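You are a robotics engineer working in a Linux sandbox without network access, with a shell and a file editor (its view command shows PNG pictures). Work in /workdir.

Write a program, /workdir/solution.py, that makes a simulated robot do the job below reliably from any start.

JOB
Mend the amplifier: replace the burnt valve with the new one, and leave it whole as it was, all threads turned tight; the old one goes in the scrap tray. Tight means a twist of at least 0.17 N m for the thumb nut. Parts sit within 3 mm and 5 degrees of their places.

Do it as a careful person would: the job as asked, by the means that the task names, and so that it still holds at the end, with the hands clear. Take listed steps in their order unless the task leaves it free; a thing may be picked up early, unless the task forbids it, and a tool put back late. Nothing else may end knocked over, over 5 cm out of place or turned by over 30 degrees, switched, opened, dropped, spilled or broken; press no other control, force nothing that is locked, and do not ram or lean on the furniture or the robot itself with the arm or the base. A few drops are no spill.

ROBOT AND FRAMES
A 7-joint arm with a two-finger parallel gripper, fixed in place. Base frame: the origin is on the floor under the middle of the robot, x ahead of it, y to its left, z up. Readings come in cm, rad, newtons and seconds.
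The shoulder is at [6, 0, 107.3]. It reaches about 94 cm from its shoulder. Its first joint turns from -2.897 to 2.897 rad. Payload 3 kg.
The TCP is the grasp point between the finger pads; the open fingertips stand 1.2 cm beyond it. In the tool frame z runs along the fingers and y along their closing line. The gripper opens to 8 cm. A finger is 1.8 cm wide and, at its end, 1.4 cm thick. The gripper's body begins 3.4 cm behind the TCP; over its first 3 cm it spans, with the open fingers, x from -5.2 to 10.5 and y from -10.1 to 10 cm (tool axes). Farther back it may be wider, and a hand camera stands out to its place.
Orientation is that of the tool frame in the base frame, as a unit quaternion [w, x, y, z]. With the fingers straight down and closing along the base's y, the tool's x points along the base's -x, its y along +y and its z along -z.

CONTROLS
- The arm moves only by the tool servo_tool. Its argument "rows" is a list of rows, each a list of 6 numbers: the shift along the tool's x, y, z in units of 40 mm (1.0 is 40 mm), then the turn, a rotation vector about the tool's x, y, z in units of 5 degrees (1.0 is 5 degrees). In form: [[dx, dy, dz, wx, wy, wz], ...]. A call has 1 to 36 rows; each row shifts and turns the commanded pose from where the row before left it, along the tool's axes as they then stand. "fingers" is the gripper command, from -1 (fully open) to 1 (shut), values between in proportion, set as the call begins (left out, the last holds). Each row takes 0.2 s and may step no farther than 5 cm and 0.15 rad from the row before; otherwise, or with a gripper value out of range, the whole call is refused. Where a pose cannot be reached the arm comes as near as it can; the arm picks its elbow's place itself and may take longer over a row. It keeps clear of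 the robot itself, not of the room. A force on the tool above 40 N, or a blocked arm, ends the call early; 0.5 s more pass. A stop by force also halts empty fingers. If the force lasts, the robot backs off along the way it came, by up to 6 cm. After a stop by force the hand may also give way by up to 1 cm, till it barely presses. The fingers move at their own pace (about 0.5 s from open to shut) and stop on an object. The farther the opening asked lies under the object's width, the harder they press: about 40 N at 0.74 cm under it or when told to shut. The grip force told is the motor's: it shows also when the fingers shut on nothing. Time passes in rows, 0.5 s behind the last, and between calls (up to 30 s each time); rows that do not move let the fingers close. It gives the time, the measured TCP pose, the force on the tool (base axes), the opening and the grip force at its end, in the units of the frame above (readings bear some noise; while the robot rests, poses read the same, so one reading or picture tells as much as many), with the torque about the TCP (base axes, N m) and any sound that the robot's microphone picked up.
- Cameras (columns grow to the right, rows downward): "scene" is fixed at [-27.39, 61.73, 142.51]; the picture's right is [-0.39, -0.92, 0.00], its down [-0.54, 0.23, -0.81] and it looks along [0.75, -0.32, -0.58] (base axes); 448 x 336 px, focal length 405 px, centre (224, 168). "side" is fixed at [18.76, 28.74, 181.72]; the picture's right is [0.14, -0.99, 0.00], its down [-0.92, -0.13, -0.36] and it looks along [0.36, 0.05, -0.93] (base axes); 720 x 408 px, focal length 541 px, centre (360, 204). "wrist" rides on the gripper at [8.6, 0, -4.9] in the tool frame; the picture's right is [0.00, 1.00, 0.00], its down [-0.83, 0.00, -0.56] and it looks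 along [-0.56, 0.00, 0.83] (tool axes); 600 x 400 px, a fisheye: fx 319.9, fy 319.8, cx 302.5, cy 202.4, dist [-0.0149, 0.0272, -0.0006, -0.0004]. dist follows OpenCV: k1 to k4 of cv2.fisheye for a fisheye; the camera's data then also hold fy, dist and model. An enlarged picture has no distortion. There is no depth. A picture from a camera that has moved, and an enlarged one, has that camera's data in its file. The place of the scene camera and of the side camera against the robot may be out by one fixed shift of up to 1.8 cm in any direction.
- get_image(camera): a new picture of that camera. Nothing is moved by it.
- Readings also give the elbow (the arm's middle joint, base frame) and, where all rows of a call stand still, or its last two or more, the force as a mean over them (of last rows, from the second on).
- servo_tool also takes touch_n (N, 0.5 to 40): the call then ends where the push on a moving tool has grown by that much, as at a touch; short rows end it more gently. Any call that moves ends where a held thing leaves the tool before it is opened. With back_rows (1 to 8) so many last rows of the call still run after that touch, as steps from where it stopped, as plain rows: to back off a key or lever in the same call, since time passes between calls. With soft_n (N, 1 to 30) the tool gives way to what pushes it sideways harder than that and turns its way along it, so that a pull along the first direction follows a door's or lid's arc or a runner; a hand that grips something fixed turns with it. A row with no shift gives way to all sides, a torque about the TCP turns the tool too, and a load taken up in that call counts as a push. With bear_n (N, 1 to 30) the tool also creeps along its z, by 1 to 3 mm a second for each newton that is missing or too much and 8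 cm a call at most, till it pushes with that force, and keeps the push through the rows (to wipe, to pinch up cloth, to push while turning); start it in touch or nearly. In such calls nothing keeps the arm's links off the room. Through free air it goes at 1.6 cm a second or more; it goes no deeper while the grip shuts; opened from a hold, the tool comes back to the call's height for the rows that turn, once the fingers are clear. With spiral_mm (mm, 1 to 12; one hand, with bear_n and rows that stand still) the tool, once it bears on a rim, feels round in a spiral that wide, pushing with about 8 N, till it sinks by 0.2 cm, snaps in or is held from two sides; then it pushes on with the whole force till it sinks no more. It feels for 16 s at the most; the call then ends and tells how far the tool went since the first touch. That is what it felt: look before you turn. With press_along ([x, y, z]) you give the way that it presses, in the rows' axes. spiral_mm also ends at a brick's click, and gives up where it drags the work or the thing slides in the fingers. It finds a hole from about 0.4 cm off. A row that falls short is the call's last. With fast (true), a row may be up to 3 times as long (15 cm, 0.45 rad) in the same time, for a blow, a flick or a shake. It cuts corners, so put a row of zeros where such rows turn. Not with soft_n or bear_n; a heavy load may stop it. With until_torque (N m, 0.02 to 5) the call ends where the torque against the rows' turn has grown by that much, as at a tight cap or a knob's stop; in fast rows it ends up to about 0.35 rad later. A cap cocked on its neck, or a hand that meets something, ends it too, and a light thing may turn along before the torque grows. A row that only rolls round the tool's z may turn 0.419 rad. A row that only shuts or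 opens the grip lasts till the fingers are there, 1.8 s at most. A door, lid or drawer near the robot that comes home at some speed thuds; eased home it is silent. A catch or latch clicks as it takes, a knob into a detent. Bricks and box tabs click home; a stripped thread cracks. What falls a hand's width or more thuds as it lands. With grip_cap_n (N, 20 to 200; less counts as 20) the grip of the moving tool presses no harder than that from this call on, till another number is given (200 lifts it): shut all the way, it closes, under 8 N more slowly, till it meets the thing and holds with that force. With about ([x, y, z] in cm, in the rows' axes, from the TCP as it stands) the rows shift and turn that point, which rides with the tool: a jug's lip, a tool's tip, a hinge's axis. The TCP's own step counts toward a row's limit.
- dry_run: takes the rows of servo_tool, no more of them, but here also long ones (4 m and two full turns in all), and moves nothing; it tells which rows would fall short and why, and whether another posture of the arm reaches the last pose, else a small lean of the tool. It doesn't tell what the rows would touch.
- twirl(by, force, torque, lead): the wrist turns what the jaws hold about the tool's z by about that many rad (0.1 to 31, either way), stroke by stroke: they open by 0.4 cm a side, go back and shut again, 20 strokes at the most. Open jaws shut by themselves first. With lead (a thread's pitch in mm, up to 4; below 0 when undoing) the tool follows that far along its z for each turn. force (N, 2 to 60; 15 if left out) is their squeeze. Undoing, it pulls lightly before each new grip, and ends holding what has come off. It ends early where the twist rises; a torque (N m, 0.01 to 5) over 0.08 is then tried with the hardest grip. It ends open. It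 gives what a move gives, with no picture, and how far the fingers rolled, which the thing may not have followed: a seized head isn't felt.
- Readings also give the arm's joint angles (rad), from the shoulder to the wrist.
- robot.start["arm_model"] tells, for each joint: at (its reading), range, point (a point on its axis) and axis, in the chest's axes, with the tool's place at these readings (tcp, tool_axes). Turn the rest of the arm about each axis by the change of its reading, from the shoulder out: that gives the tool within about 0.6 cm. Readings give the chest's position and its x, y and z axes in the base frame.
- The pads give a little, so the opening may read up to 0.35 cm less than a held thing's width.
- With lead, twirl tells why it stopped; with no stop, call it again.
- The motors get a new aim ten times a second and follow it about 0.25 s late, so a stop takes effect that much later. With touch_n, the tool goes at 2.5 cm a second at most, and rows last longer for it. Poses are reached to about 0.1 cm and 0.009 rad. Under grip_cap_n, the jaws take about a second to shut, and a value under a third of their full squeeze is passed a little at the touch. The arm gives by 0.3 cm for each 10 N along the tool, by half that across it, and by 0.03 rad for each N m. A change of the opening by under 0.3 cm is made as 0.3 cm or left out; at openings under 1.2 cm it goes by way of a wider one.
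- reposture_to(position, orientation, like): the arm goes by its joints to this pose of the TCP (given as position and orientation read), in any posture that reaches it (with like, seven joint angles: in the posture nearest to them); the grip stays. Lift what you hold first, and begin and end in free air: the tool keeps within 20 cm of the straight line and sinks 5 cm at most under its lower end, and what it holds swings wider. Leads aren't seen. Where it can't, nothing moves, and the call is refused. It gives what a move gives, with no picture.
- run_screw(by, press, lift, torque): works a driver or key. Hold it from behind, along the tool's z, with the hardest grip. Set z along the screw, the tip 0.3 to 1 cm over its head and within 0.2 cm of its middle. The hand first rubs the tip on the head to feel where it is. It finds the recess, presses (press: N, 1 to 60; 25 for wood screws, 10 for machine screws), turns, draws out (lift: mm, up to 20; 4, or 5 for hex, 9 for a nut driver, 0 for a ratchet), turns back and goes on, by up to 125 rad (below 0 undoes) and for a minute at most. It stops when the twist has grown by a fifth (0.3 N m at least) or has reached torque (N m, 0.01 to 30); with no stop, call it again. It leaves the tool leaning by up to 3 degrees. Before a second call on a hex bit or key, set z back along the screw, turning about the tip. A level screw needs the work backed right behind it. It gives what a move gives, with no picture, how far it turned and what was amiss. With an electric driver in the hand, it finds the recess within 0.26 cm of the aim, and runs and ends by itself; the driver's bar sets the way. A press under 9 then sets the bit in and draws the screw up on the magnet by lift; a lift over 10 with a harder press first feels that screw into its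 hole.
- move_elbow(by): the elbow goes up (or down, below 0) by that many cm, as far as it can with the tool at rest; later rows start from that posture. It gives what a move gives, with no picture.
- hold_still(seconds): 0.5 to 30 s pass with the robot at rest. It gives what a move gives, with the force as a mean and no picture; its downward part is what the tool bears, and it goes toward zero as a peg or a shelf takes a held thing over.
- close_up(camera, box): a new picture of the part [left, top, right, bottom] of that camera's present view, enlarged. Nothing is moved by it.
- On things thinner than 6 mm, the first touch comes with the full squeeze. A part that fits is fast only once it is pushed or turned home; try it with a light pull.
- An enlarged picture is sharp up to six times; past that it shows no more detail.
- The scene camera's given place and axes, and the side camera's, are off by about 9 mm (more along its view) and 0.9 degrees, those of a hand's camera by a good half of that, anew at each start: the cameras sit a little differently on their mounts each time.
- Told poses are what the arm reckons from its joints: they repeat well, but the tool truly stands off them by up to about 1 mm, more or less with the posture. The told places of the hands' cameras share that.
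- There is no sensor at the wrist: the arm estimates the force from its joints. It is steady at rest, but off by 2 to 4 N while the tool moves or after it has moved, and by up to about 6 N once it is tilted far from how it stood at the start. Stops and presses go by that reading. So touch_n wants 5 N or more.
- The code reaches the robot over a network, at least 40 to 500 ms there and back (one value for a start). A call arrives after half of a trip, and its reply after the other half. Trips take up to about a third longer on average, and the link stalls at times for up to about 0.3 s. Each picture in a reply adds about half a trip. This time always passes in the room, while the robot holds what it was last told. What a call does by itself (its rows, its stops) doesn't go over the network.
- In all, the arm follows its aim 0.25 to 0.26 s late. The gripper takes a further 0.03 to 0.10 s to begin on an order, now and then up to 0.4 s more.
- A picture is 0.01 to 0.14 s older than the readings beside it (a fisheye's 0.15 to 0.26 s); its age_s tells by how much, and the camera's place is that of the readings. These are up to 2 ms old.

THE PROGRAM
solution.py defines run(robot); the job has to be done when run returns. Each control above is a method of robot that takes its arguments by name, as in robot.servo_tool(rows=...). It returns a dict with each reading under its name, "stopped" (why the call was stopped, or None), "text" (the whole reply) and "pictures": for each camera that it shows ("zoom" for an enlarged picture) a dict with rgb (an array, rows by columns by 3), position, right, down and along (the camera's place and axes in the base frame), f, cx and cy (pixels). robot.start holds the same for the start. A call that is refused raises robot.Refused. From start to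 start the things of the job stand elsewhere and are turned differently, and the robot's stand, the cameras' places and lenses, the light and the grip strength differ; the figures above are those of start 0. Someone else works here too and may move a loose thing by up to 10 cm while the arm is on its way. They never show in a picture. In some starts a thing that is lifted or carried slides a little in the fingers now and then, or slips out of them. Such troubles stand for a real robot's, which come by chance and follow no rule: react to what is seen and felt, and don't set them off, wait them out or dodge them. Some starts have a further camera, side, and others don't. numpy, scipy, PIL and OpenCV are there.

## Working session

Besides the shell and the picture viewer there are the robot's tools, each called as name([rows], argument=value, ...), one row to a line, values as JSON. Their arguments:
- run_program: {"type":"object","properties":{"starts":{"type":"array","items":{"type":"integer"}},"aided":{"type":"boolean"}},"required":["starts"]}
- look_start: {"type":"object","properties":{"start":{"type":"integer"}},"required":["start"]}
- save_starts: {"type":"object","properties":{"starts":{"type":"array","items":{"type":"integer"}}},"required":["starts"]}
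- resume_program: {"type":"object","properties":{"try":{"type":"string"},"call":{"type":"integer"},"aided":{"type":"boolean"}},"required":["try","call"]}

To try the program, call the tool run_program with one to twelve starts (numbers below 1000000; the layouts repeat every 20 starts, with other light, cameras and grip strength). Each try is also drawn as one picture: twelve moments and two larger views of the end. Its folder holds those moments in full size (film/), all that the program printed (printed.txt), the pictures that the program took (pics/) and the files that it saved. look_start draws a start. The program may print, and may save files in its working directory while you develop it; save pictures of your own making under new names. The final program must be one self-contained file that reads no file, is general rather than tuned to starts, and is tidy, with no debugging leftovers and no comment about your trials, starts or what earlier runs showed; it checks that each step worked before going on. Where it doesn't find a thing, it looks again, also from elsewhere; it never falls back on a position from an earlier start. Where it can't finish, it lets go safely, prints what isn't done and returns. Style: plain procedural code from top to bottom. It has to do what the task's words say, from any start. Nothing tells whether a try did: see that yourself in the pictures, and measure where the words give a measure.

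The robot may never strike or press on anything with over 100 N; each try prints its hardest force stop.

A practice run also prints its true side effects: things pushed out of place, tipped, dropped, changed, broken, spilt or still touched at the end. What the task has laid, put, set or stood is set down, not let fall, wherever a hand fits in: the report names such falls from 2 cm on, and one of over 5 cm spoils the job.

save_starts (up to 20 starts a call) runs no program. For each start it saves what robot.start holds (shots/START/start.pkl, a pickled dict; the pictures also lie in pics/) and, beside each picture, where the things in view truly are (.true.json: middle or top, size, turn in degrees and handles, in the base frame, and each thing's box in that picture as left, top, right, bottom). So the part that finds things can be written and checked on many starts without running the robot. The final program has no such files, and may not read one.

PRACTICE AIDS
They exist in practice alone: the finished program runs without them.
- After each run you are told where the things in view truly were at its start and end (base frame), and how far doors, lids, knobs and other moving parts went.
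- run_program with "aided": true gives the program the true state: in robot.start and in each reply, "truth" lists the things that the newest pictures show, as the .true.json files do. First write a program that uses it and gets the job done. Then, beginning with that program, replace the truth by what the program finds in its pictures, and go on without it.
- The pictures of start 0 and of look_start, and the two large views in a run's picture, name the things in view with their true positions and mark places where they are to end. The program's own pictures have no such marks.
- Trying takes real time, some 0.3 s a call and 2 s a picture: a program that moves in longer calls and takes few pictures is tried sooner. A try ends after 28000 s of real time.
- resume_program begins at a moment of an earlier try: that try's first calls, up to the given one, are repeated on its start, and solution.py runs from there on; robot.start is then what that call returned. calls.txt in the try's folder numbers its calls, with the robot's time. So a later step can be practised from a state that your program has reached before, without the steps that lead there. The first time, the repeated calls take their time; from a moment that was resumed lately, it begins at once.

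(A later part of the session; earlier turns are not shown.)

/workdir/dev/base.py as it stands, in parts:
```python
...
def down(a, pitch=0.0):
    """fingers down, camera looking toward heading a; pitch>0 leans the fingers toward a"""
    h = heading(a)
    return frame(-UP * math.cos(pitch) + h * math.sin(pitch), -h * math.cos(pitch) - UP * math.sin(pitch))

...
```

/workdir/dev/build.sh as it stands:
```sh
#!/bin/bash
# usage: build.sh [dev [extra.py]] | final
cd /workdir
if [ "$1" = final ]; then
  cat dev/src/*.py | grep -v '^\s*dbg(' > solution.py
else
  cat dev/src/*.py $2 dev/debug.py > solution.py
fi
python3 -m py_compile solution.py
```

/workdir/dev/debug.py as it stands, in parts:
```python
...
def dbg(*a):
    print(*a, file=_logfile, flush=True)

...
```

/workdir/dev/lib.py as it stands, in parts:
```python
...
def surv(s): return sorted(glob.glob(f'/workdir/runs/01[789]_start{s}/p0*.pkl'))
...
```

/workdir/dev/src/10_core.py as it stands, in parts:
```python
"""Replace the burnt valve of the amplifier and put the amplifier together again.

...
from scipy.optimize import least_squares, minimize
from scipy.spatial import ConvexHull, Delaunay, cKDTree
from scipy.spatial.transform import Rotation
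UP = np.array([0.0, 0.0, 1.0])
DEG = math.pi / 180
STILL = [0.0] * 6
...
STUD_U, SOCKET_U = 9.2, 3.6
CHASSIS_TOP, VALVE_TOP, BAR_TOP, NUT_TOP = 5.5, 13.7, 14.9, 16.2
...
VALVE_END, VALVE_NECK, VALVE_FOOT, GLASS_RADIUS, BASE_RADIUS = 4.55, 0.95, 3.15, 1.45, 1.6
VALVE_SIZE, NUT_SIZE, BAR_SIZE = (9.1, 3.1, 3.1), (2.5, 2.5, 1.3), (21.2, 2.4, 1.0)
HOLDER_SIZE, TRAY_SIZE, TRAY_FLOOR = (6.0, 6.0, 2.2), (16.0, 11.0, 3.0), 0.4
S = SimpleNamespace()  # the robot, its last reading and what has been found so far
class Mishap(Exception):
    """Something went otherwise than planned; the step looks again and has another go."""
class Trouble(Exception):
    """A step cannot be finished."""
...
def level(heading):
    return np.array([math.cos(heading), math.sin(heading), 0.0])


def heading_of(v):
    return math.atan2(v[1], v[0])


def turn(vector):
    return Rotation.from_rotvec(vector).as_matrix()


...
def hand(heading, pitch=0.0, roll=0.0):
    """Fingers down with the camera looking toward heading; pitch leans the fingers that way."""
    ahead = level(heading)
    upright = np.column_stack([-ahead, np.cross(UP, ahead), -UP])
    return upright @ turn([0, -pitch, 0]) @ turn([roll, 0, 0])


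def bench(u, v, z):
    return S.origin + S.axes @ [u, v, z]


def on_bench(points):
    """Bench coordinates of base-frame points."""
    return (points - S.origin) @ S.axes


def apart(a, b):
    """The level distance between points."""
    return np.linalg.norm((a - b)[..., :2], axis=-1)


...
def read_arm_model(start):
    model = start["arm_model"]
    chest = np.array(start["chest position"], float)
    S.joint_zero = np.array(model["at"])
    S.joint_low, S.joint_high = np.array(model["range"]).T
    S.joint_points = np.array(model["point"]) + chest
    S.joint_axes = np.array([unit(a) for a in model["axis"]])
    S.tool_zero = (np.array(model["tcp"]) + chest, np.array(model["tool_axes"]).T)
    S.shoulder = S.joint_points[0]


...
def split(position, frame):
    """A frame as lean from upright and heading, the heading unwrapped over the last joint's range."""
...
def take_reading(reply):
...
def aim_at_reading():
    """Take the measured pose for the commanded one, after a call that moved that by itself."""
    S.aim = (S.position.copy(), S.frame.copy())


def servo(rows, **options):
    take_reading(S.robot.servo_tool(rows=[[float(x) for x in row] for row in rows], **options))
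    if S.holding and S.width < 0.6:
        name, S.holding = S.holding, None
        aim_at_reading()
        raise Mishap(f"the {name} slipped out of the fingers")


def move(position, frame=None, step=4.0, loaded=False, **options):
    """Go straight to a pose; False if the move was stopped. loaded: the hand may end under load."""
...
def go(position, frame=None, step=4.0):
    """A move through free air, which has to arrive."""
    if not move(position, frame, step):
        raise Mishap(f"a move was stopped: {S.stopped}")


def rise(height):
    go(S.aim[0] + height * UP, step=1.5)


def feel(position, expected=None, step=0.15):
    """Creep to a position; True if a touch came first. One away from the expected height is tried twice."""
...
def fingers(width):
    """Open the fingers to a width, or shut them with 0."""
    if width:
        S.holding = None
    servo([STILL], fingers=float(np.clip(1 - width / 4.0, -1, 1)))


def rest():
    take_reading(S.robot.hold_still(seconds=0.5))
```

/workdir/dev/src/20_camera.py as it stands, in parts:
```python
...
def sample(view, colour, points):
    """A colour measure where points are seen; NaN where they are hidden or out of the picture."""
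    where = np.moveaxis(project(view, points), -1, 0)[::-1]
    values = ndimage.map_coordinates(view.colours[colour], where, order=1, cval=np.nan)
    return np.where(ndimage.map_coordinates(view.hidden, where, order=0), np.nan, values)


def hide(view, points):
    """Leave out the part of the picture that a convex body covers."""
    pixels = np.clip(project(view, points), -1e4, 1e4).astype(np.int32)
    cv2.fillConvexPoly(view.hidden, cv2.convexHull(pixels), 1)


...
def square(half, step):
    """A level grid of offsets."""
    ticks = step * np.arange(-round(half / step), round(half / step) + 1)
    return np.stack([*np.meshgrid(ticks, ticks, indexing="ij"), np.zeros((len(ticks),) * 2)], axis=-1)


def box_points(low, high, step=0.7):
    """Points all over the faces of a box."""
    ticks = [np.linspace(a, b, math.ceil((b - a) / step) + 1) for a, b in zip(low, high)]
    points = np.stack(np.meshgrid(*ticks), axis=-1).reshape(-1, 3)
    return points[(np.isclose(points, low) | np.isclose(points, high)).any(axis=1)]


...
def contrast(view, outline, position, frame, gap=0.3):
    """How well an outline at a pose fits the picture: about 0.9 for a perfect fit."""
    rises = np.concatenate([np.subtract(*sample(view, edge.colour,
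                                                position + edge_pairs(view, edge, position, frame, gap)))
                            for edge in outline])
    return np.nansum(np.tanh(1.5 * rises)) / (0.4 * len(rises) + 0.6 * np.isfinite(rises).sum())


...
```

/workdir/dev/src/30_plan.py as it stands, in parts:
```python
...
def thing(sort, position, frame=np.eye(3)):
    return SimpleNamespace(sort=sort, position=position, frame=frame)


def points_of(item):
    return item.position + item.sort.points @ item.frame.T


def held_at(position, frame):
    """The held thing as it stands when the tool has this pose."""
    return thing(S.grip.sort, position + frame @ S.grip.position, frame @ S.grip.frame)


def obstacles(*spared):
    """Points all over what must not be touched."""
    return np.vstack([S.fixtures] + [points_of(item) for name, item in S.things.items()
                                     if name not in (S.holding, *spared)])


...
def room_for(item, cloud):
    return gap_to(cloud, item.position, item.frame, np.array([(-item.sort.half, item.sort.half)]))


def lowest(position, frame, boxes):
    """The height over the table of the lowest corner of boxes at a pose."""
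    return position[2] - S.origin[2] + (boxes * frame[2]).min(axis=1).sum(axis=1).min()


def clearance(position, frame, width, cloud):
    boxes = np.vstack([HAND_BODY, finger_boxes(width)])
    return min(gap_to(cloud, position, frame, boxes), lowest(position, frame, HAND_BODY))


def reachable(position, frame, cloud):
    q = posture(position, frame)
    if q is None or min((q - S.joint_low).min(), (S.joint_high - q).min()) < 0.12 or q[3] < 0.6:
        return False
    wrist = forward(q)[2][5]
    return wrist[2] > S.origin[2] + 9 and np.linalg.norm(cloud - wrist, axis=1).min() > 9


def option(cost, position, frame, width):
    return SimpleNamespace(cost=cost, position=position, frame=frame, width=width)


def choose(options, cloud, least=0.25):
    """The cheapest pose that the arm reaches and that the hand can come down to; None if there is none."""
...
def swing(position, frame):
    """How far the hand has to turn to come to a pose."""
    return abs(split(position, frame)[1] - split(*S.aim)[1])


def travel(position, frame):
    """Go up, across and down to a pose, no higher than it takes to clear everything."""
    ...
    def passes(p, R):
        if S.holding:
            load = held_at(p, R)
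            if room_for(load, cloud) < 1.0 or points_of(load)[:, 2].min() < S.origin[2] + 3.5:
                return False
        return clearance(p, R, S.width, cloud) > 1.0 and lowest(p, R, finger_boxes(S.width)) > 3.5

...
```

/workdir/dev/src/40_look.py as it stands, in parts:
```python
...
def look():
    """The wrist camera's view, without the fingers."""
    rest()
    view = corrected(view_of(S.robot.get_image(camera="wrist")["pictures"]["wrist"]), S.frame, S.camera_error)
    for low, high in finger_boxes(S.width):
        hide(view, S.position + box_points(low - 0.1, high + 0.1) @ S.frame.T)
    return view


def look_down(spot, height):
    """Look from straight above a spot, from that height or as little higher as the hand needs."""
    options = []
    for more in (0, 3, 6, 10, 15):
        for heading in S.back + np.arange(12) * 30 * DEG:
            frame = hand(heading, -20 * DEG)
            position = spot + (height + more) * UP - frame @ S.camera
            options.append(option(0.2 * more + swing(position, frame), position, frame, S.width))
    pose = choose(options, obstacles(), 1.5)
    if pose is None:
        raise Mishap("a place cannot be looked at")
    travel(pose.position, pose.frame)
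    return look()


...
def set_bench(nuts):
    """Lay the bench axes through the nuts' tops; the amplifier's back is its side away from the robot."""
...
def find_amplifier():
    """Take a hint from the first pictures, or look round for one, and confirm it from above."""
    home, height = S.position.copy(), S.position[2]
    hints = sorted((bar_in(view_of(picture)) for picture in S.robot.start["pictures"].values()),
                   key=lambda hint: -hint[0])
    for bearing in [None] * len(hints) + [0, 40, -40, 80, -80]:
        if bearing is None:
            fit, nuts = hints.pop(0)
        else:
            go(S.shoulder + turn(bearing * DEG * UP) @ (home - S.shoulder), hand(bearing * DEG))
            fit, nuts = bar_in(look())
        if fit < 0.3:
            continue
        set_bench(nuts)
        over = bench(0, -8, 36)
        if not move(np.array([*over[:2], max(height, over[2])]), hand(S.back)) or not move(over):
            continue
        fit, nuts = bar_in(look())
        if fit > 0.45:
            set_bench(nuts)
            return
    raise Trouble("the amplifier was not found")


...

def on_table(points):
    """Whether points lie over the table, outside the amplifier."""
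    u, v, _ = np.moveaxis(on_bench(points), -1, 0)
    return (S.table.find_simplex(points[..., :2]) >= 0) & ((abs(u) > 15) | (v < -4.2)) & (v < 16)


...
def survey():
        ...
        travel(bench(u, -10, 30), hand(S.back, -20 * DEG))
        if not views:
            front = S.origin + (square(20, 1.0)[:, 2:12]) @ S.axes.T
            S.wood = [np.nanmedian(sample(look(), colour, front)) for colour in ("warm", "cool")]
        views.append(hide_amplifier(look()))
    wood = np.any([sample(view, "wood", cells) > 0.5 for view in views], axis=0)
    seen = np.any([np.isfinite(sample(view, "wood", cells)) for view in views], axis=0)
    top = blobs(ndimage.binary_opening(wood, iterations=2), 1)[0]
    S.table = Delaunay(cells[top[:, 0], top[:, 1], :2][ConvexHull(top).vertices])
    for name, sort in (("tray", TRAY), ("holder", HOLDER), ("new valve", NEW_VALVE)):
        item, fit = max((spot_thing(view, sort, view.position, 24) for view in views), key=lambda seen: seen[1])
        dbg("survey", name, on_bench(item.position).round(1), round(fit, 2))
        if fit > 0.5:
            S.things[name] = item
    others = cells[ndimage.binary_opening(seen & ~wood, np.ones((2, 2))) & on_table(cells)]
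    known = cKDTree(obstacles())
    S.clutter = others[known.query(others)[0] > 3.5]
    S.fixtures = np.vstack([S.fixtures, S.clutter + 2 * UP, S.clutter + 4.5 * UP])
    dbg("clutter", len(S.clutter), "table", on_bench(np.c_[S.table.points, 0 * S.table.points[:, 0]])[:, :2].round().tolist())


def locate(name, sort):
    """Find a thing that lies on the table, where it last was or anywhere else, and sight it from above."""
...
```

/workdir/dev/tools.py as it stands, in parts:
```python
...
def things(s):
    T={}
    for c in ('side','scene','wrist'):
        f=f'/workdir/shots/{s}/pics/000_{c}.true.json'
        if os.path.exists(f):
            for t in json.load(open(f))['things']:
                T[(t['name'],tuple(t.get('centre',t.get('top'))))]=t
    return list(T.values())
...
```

View /workdir/start0/pics/000_scene.png

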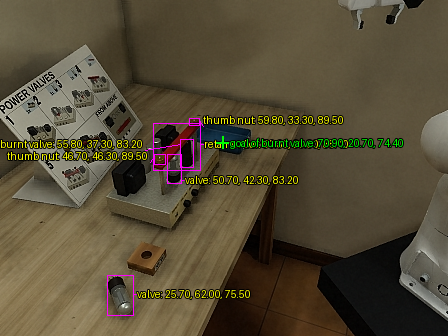

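```bash
cd /workdir && python3 - <<'E'
import re
p='dev/src/40_look.py'; s=open(p).read()
s=s.replace('''def on_table(points):
    """Whether points lie over the table, outside the amplifier."""
    u, v, _ = np.moveaxis(on_bench(points), -1, 0)
    return (S.table.find_simplex(points[..., :2]) >= 0) & ((abs(u) > 15) | (v < -4.2)) & (v < 16)
''','''def from_edge(points):
    """How far points lie within the table's rim."""
    return -(points[..., :2] @ S.table[:, :2].T + S.table[:, 2]).max(axis=-1)


def on_table(points):
    """Whether points lie over the table, outside the amplifier."""
    u, v, _ = np.moveaxis(on_bench(points), -1, 0)
    return (from_edge(points) > 0) & ((abs(u) > 15) | (v < -4.2)) & (v < 16)
''')
s=s.replace("S.table = Delaunay(cells[top[:, 0], top[:, 1], :2][ConvexHull(top).vertices])","S.table = ConvexHull(cells[top[:, 0], top[:, 1], :2]).equations")
s=s.replace('''"table", on_bench(np.c_[S.table.points, 0 * S.table.points[:, 0]])[:, :2].round().tolist())''','''"table", on_bench(cells[top[:, 0], top[:, 1]][ConvexHull(top).vertices])[:, :2].round().tolist())''')
s=s.replace("if fit < 0.3:","if fit < 0.25:")
s=s.replace('''        hide(view, S.position + box_points(low - 0.1, high + 0.1) @ S.frame.T)
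    return view
''','''        hide(view, S.position + box_points(low - 0.1, high + 0.1) @ S.frame.T)
    return view


def look_past():
    """The same, without what the fingers hold."""
    view = look()
    if S.holding:
        hide(view, points_of(held_at(S.position, S.frame)))
    return view
''')
s=s.replace('''    travel(pose.position, pose.frame)
    return look()
''','''    travel(pose.position, pose.frame)
    return look_past()
''')
s=s.replace('''            options.append(option(0.2 * more + swing(position, frame), position, frame, S.width))
''','''            if not S.holding or has_room(held_at(position, frame), cloud):
                options.append(option(0.2 * more + swing(position, frame), position, frame, S.width))
''').replace('''    options = []
    for more in''','''    options, cloud = [], obstacles()
    for more in''').replace("pose = choose(options, obstacles(), 1.5)","pose = choose(options, cloud, 1.5)")
open(p,'w').write(s)
p='dev/src/10_core.py'; s=open(p).read()
s=s.replace("ConvexHull, Delaunay, cKDTree","ConvexHull, cKDTree")
open(p,'w').write(s)
p='dev/src/30_plan.py'; s=open(p).read()
s=s.replace('''def lowest(position''','''def has_room(load, cloud):
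    """Whether a carried thing is clear of the table and all on it."""
    return room_for(load, cloud) > 1.0 and points_of(load)[:, 2].min() > S.origin[2] + 3.5


def lowest(position''')
s=s.replace('''        if S.holding:
            load = held_at(p, R)
            if room_for(load, cloud) < 1.0 or points_of(load)[:, 2].min() < S.origin[2] + 3.5:
                return False
''','''        if S.holding and not has_room(held_at(p, R), cloud):
            return False
''')
open(p,'w').write(s)
E
cat > dev/src/50_handle.py <<'E'


# ---------------------------------------------------------------- taking and putting

def must_choose(options, *spared):
    pose = choose(options, obstacles(*spared))
    if pose is None:
        raise Mishap("the hand has no room")
    return pose


def from_above(position, headings, width):
    return [option(0.3 * swing(position, hand(heading)), position, hand(heading), width) for heading in headings]


def all_round(count=24):
    return S.back + np.arange(count) * 2 * math.pi / count


def still_there(name):
    """Check from where the hand hovers that a thing on the table has not been moved."""
    item, view = S.things[name], look_past()
    fit = contrast(view, item.sort.outline, item.position, item.frame)
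    dbg("still there", name, round(fit, 2))
    if fit < 0.0:
        raise Mishap(f"the {name} is no longer where it was")


def reach_for(pose, name=None):
    """Bring the open fingers down round a thing; a named one is looked at once more on the way."""
    fingers(pose.width)
    travel(pose.position + 4.5 * UP, pose.frame)
    if name:
        still_there(name)
    if feel(pose.position, step=0.3):
        raise Mishap("the fingers met something on their way down")


def grip(name, size):
    """Shut the fingers on a thing, which has to prove as wide as it should be."""
    fingers(0)
    if not size - 0.45 < S.width < size + 0.25:
        raise Mishap(f"the {name} is not between the fingers")
    item = S.things[name]
    S.grip = thing(item.sort, (item.position - S.position) @ S.frame * [1, 0, 1], S.frame.T @ item.frame)
    S.holding = name


def release(width):
    S.things[S.holding] = held_at(S.position, S.frame)
    fingers(width)


def grip_centred(name, size, pose):
    """Grip a round thing one way and then across, which brings it to the middle of the fingers."""
    grip(name, size)
    cloud = obstacles()
    for way in sorted((1, -1), key=lambda way: swing(pose.position, turn(way * 1.5 * UP) @ pose.frame)):
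        frames = [turn(way * angle * DEG * UP) @ pose.frame for angle in (30, 60, 90)]
        if (all(clearance(pose.position, frame, size + 1.2, cloud) > 0.3 for frame in frames)
                and reachable(pose.position, frames[-1], cloud) and swing(pose.position, frames[-1]) < 2):
            centre = S.position.copy()
            release(size + 1.2)
            go(centre, frames[-1])
            grip(name, size)
            S.grip.position[0] = 0.0
            return


def ease():
    """Take the push off the tool after it has borne on something."""
    for _ in range(4):
        rest()
        if S.force[2] < 4:
            break
        servo([[*(0.01 * S.force[2] * S.frame[2]), 0, 0, 0]])
    aim_at_reading()


def set_down(pose):
    """Lower the held thing till it is borne, and let go of it."""
    travel(pose.position + 3 * UP, pose.frame)
    look()
    if not feel(pose.position - 0.7 * UP, pose.position[2]) or S.position[2] > pose.position[2] + 0.8:
        raise Mishap(f"the {S.holding} did not come to rest where it should")
    release(pose.width)
    rise(4)


def park(suits=None):
    """Put the held thing down, tilted as it is, on a free part of the table."""
    cloud, load = obstacles(), held_at(*S.aim)
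    around = cKDTree(cloud[cloud[:, 2] < S.origin[2] + 6, :2])
    busy = [S.things[name].position for name in ("new valve", "holder") if name in S.things and name != S.holding]
    spots = np.array([bench(u, v, load.sort.half[2]) for u in range(-40, 40, 2) for v in range(-21, 12)])
    options = []
    for angle in all_round(8) - split(*S.aim)[1]:
        spin = turn(angle * UP)
        frame = spin @ S.aim[1]
        feet = spots[:, None] + box_points(-load.sort.half, load.sort.half, 3.0) @ (spin @ load.frame).T
        room = np.minimum(around.query(feet[..., :2])[0], 1.5 * from_edge(feet)).min(axis=1)
        crowding = sum(np.maximum(0, 16 - apart(feet, place).min(axis=1)) for place in busy)
        costs = 20 / room.clip(0.1, 8) + 0.3 * crowding + 0.04 * apart(spots, load.position)
        for i in [i for i in np.argsort(costs) if room[i] > 2.5][:40]:
            position = spots[i] - frame @ S.grip.position
            options.append(option(costs[i] + 0.3 * swing(position, frame), position, frame, S.width + 1.5))
    while True:
        pose = must_choose(options)
        if suits is None or suits(held_at(pose.position, pose.frame)):
            break
        options = [other for other in options if other.frame is not pose.frame or apart(other.position, pose.position) > 4]
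    name = S.holding
    S.place[name] = "table"
    dbg("park", name, on_bench(pose.position).round(1))
    set_down(pose)


# ---------------------------------------------------------------- the nuts

def stud(side, z):
    return bench(side * STUD_U, 0, z)


def nut_name(side):
    return "left nut" if side < 0 else "right nut"


def turning_heading(position):
    """The heading that puts the last joint in the middle of its range."""
    return heading_of(position - S.shoulder) - (S.joint_low[6] + S.joint_high[6]) / 2


def twirl(**options):
    take_reading(S.robot.twirl(**options))
    aim_at_reading()


def feel_studs():
    """Grip each nut two ways: the hand gives toward the stud, which tells where that stands."""
    tops = []
    for side in (-1, 1):
        top = stud(side, NUT_TOP)
        fingers(4.5)
        for angle in (-45, 45, -45):
            frame = hand(turning_heading(top) + angle * DEG)
            if apart(S.position, top) > 1:
                reach_for(option(0, top + 0.15 * UP, frame, 4.5))
            else:
                go(top + 0.15 * UP, frame)
            grip(nut_name(side), NUT_SIZE[0])
            rest()
            top = top + S.frame[:, 1] * ((S.position - top) @ S.frame[:, 1]) * [1, 1, 0]
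            dbg("stud", side, on_bench(top).round(3))
            fingers(4.5)
        tops.append(top)
        rise(3)
    set_bench(np.array(tops))
    dbg("studs apart", apart(*tops), S.origin, S.back / DEG)


def take_nut_off(side):
    name = nut_name(side)
    if S.place[name] == "amplifier":
        top = S.things[name].position + (NUT_SIZE[2] / 2 + 0.15) * UP
        top[:2] = stud(side, 0)[:2]
        reach_for(option(0, top, hand(turning_heading(top)), 4.0))
        for _ in range(6):
            twirl(by=-31, force=20, lead=-1.0)
            if "come off" in S.stopped:
                break
            S.things[name].position[2] = S.position[2] - NUT_SIZE[2] / 2 - 0.15
        else:
            raise Mishap(f"the {name} does not come off")
        grip(name, NUT_SIZE[0])
        S.grip.position[2] = NUT_SIZE[2] / 2 + 0.15
        S.place[name] = "table"
        rise(2.5)
    if S.holding:
        park()


def put_nut_on(side):
    name = nut_name(side)
    if S.holding:
        park()
    nut, _ = locate(name, NUT)
    pose = must_choose(from_above(nut.position + (NUT_SIZE[2] / 2 + 0.15) * UP, all_round(), 4.5), name)
    reach_for(pose, name)
    grip_centred(name, NUT_SIZE[0], pose)
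    look()
    rise(3)
    frame = hand(turning_heading(stud(side, 0)))
    start = stud(side, BAR_TOP + 0.6 + NUT_SIZE[2] / 2) - frame @ S.grip.position
    travel(start + 2.5 * UP, frame)
    look()
    feel(start - 0.3 * UP, start[2])
    if S.position[2] > start[2] + 0.3:
        servo([STILL] * 4, bear_n=10, spiral_mm=4)
        ease()
        if S.position[2] > start[2] + 0.3:
            raise Mishap(f"the {name} does not go on its stud")
    release(3.4)
    S.place[name] = "amplifier"
    for _ in range(3):
        twirl(by=25, force=40, lead=1.0, torque=0.25)
        if S.stopped or S.position[2] < S.origin[2] + NUT_TOP + 0.1:
            break
    S.things[name] = thing(NUT, stud(side, NUT_TOP - NUT_SIZE[2] / 2))
    fingers(4.0)
    rise(3)


def tighten(side):
    """Turn a nut with the hardest grip till the twist stands well over what the wrist reads when free."""
    name, top = nut_name(side), stud(side, NUT_TOP + 0.12)
    first = turning_heading(top) + 60 * DEG
    reach_for(option(0, top, hand(first + 10 * DEG), 4.0))
    for _ in range(12):
        go(top, hand(first + 10 * DEG))
        go(top, hand(first))
        rest()
        free = S.reading["moment"][2]
        grip(name, NUT_SIZE[0])
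        for step in range(1, 25):
            move(top, hand(first - step * 5 * DEG), loaded=True)
            twist = S.reading["moment"][2] - free
            if twist > 0.3:
                break
        dbg("twist", side, step, round(twist, 2), round(free, 2))
        release(4.0)
        if twist > 0.3:
            rise(3)
            return
    raise Mishap(f"the {name} does not get tight")


# ---------------------------------------------------------------- the bar

def bar_grasps(bar):
    """Grips a little off the bar's middle, so that the camera sees the hole on its side."""
    return [pose for way in (1, -1) for pose in from_above(
        bar.position + way * 1.5 * bar.frame[:, 0] + (BAR_SIZE[2] / 2 + 0.35) * UP,
        [heading_of(-way * bar.frame[:, 0])], 4.5)]


def take_bar_off():
    if S.place["bar"] == "amplifier":
        S.things["bar"] = thing(BAR, bench(0, 0, BAR_TOP - BAR_SIZE[2] / 2), S.axes)
        reach_for(must_choose(bar_grasps(S.things["bar"]), "bar", "left valve", "right valve"))
        grip("bar", BAR_SIZE[1])
        look()
        S.place["bar"] = "table"
        go(S.aim[0] + 3.5 * UP, step=0.5)
    if S.holding:
        park()


def put_bar_on():
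    if S.holding:
        park()
    bar, _ = locate("bar", BAR)
    reach_for(must_choose(bar_grasps(bar), "bar"), "bar")
    grip("bar", BAR_SIZE[1])
    look()
    rise(3)
    middle = bench(0, 0, BAR_TOP - BAR_SIZE[2] / 2)
    frame = min((hand(S.back + way * math.pi / 2) for way in (1, -1)),
                key=lambda frame: abs(split(middle, frame)[1] - turning_heading(middle)))
    seat = middle - frame @ S.grip.position
    travel(seat + 4 * UP, frame)
    look()
    feel(seat - 0.3 * UP, seat[2])
    if S.position[2] > seat[2] + 0.3:
        servo([STILL] * 4, bear_n=10, spiral_mm=4)
        ease()
        if S.position[2] > seat[2] + 0.3:
            raise Mishap("the bar does not go on its studs")
    release(4.5)
    S.place["bar"] = "amplifier"
    rise(4)


# ---------------------------------------------------------------- the valves

def find_burnt_valve():
    """The burnt valve is the one with the darker glass."""
    view = look_down(bench(0, 0, VALVE_TOP), 18)
    shades = {side: np.nanmedian(sample(view, "dark", bench(side * SOCKET_U, 0, VALVE_TOP - 0.4) + square(0.7, 0.1)))
              for side in (-1, 1)}
    dbg("shades", shades)
    if not abs(shades[1] - shades[-1]) > 0.3:
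        raise Mishap("the burnt valve cannot be told from the good one")
    S.side = max(shades, key=shades.get)
    middle = S.things.pop("left valve" if S.side < 0 else "right valve").position
    S.things["old valve"] = thing(OLD_VALVE, middle, upright(S.back))
    S.place["old valve"] = "amplifier"


def upright(heading):
    """The frame of a valve that stands on its pins, with what was its upper side toward heading."""
    return np.column_stack([-UP, np.cross(UP, level(heading)), level(heading)])


def tray_layings(tray):
    """Poses that lay the held valve lengthwise in the tray, level or with its pins a little down."""
    options = []
    lean = math.atan2(-S.grip.frame[0, 0], S.grip.frame[2, 0])
    for way, aslant, dip, along in itertools.product((0, 180), (0, -15, 15), (2, 10, 16, 22), (-2, -1, 0, 1, 2)):
        heading = heading_of(tray.frame[:, 0]) + (way + aslant) * DEG
        frame = hand(heading, -(90 - dip) * DEG - lean)
        height = TRAY_FLOOR - TRAY.half[2] + BASE_RADIUS + VALVE_FOOT * math.sin(dip * DEG)
        position = tray.position + along * level(heading) + height * UP - frame @ S.grip.position
        if room_for(held_at(position, frame), points_of(tray)) > 0.6:
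            options.append(option(0.1 * dip + 0.02 * abs(aslant) + 0.2 * abs(along), position, frame, 4.4))
    return options


def scrap_old_valve():
    name = "old valve"
    if S.place[name] == "amplifier":
        locate("tray", TRAY)
        top = bench(S.side * SOCKET_U, 0, 0)
        options = [option(0.05 * (30 - pitch) + 0.5 * (z - 12), top + z * UP, hand(S.back, pitch * DEG), 4.6)
                   for pitch in (30, 25, 20, 10, 0) for z in (12.0, 12.3, 12.6)]
        reach_for(must_choose(options, name))
        grip(name, 2 * GLASS_RADIUS)
        look()
        S.place[name] = "table"
        go(S.aim[0] + 3 * UP, step=0.3)
        look()
    set_down(must_choose(tray_layings(S.things["tray"])))
    S.place[name] = "tray"


def valve_grasps(valve, pitches, places):
    """Grips across a lying valve, with the fingers leaning toward its pins by each pitch."""
    options = []
    for pitch, along, width in itertools.product(pitches, places, (5.5, 4.2)):
        frame = hand(heading_of(valve.frame[:, 0]) + math.pi, -pitch * DEG)
        position = valve.position + along * valve.frame[:, 0]
        position[2] = S.origin[2] + 1.7
        cost = 0.04 * abs(pitch - pitches[0]) + 0.5 * abs(along - places[0]) + 0.5 * (5.5 - width)
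        options.append(option(cost, position, frame, width))
    return options


def lifting_grasp(valve):
    """A grip by which a lying valve can be stood up; None if the hand has no room for one."""
    return choose(valve_grasps(valve, (45, 50, 55, 40, 35), (-2.0, -2.6, -1.4)), obstacles("new valve"), 0.4)


def stand_new_valve():
    name = "new valve"
    if not S.holding:
        locate("holder", HOLDER)
        valve, _ = locate(name, NEW_VALVE)
        pose = lifting_grasp(valve)
        if pose is None:
            raise Trouble("restaging is needed")
        reach_for(pose, name)
        valve.frame = valve.frame @ turn([0, -2.3 * DEG, 0])
        grip(name, 2 * GLASS_RADIUS)
        look()
        rise(4)
    holder = S.things["holder"]
    middle = holder.position + (HOLDER.half[2] + VALVE_FOOT) * UP
    options = []
    for heading in all_round():
        frame = upright(heading + math.pi) @ S.grip.frame.T
        frame = hand(heading, math.atan2(S.grip.frame[0, 0], S.grip.frame[2, 0]))
        position = middle - frame @ S.grip.position
        options.append(option(0.3 * swing(position, frame), position, frame, 5.0))
    pose = must_choose(options)
    travel(pose.position + 4 * UP, pose.frame)
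    still_there("holder")
    for offset in [0 * UP] + [r * level(a) for r in (0.25, 0.45) for a in all_round(6)]:
        go(pose.position + offset + 2 * UP, step=1.0)
        feel(pose.position + offset - 0.6 * UP, pose.position[2])
        if S.position[2] < pose.position[2] + 0.6:
            break
        rise(0.7)
    else:
        raise Mishap("the new valve does not go into the holder")
    release(pose.width)
    S.things[name] = thing(STANDING_VALVE, middle)
    S.place[name] = "holder"
    rise(5)


def plug_new_valve():
    name = "new valve"
    valve = S.things[name]
    pose = must_choose(from_above(valve.position + 2.65 * UP, all_round(), 5.5), name)
    reach_for(pose, name)
    grip_centred(name, 2 * GLASS_RADIUS, pose)
    look()
    rise(3)
    seat = bench(S.side * SOCKET_U, 0, VALVE_TOP - VALVE_END + S.grip.position[2])
    frame = hand(S.back + S.side * math.pi / 2 + 25 * DEG)
    seat -= frame[:, 0] * S.grip.position[0]
    travel(seat + 3 * UP, frame)
    look()
    feel(seat - 0.2 * UP, seat[2] + 1.05)
    for _ in range(7):
        if S.position[2] < seat[2] + 0.6:
            break
        servo([[0, 0, 0, 0, 0, 0.15]] * 12, bear_n=5, until_torque=0.15)
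    else:
        ease()
        raise Mishap("the new valve's pins do not find their holes")
    S.heard = ""
    for _ in range(3):
        servo([STILL] * 10, bear_n=28)
        if "snap" in S.heard:
            break
    ease()
    if "snap" not in S.heard:
        raise Mishap("the new valve does not snap home")
    release(4.6)
    S.place[name] = "amplifier"
    rise(5)


# ---------------------------------------------------------------- the job

def carry_out(step, *arguments):
    """Do a step, and after a mishap get clear and do it again."""
    for _ in range(4):
        dbg("=== step", step.__name__, arguments)
        try:
            return step(*arguments)
        except Mishap as mishap:
            print(f"{mishap}; trying again")
            dbg("!!! mishap", mishap)
            reason = mishap
            if not S.holding:
                fingers(max(S.width, 4.5))
            move(S.aim[0] + 3 * UP, step=1.0)
    raise Trouble(reason)


def run(robot):
    S.robot, S.holding, S.heard = robot, None, ""
    S.wood, S.camera_error = (0.25, -0.45), np.zeros(6)
    S.place = {"left nut": "amplifier", "right nut": "amplifier", "bar": "amplifier", "new valve": "table"}
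    take_reading(robot.start)
    aim_at_reading()
    read_arm_model(robot.start)
    S.camera = (np.array(robot.start["pictures"]["wrist"]["position"]) - S.position) @ S.frame
    try:
        for step, *arguments in ([find_amplifier], [calibrate], [survey], [feel_studs], [take_nut_off, -1], [take_nut_off, 1],
                                 [take_bar_off], [find_burnt_valve], [scrap_old_valve], [stand_new_valve], [plug_new_valve], [put_bar_on],
                                 [put_nut_on, -1], [put_nut_on, 1], [tighten, -1], [tighten, 1]):
            carry_out(step, *arguments)
        rise(10)
    except (Trouble, robot.Refused) as trouble:
        print("not done:", step.__name__, trouble)
E
dev/build.sh dev && echo ok
```

```text
ok
```

run_program(starts=[0], aided=true)

```text
start 0: the program ran to its end; ended at 506 s after 164 calls; force stops 0; side effects: none; picture: runs/022_start0/film.png
truly, at the start (base frame, cm): retainer bar middle [53.3, 39.8, 88.4], turned -45.0 degrees; valve middle [50.7, 42.3, 83.2], turned -45.0 degrees; valve middle [25.7, 62.0, 75.5], turned 104.0 degrees; thumb nut middle [46.7, 46.3, 89.5], turned -45.0 degrees; thumb nut middle [59.8, 33.3, 89.5], turned -45.0 degrees; burnt valve middle [55.8, 37.3, 83.2], turned -45.0 degrees; scrap tray top [70.9, 20.7, 74.4], turned -45.0 degrees
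truly, at the end (base frame, cm): retainer bar middle [53.2, 39.8, 88.4], turned -45.0 degrees; valve middle [50.7, 42.3, 83.2], turned -45.0 degrees; valve middle [25.7, 62.0, 75.5], turned 104.0 degrees; thumb nut middle [46.8, 19.6, 74.6], turned -26.0 degrees; thumb nut middle [59.7, 33.3, 89.5], turned -44.0 degrees; burnt valve middle [55.8, 37.2, 83.2], turned -45.0 degrees; scrap tray top [70.9, 20.7, 74.4], turned -45.0 degrees; valve amplifier middle [55.6, 42.1, 82.1], turned -45.0 degrees; scrap tray middle [70.9, 20.7, 75.5], turned -45.0 degrees; amplifier leaflet middle [78.9, 60.9, 87.3], turned -36.0 degrees; valve holder middle [32.8, 54.7, 75.1], turned -45.0 degrees
the left nut did not come to rest where it should; trying again
the left nut did not come to rest where it should; trying again
the right nut does not come off; trying again
the right nut does not come off; trying again
the fingers met something on their way down; trying again
the fingers met something on their way down; trying again
not done: take_nut_off the fingers met something on their way down
```

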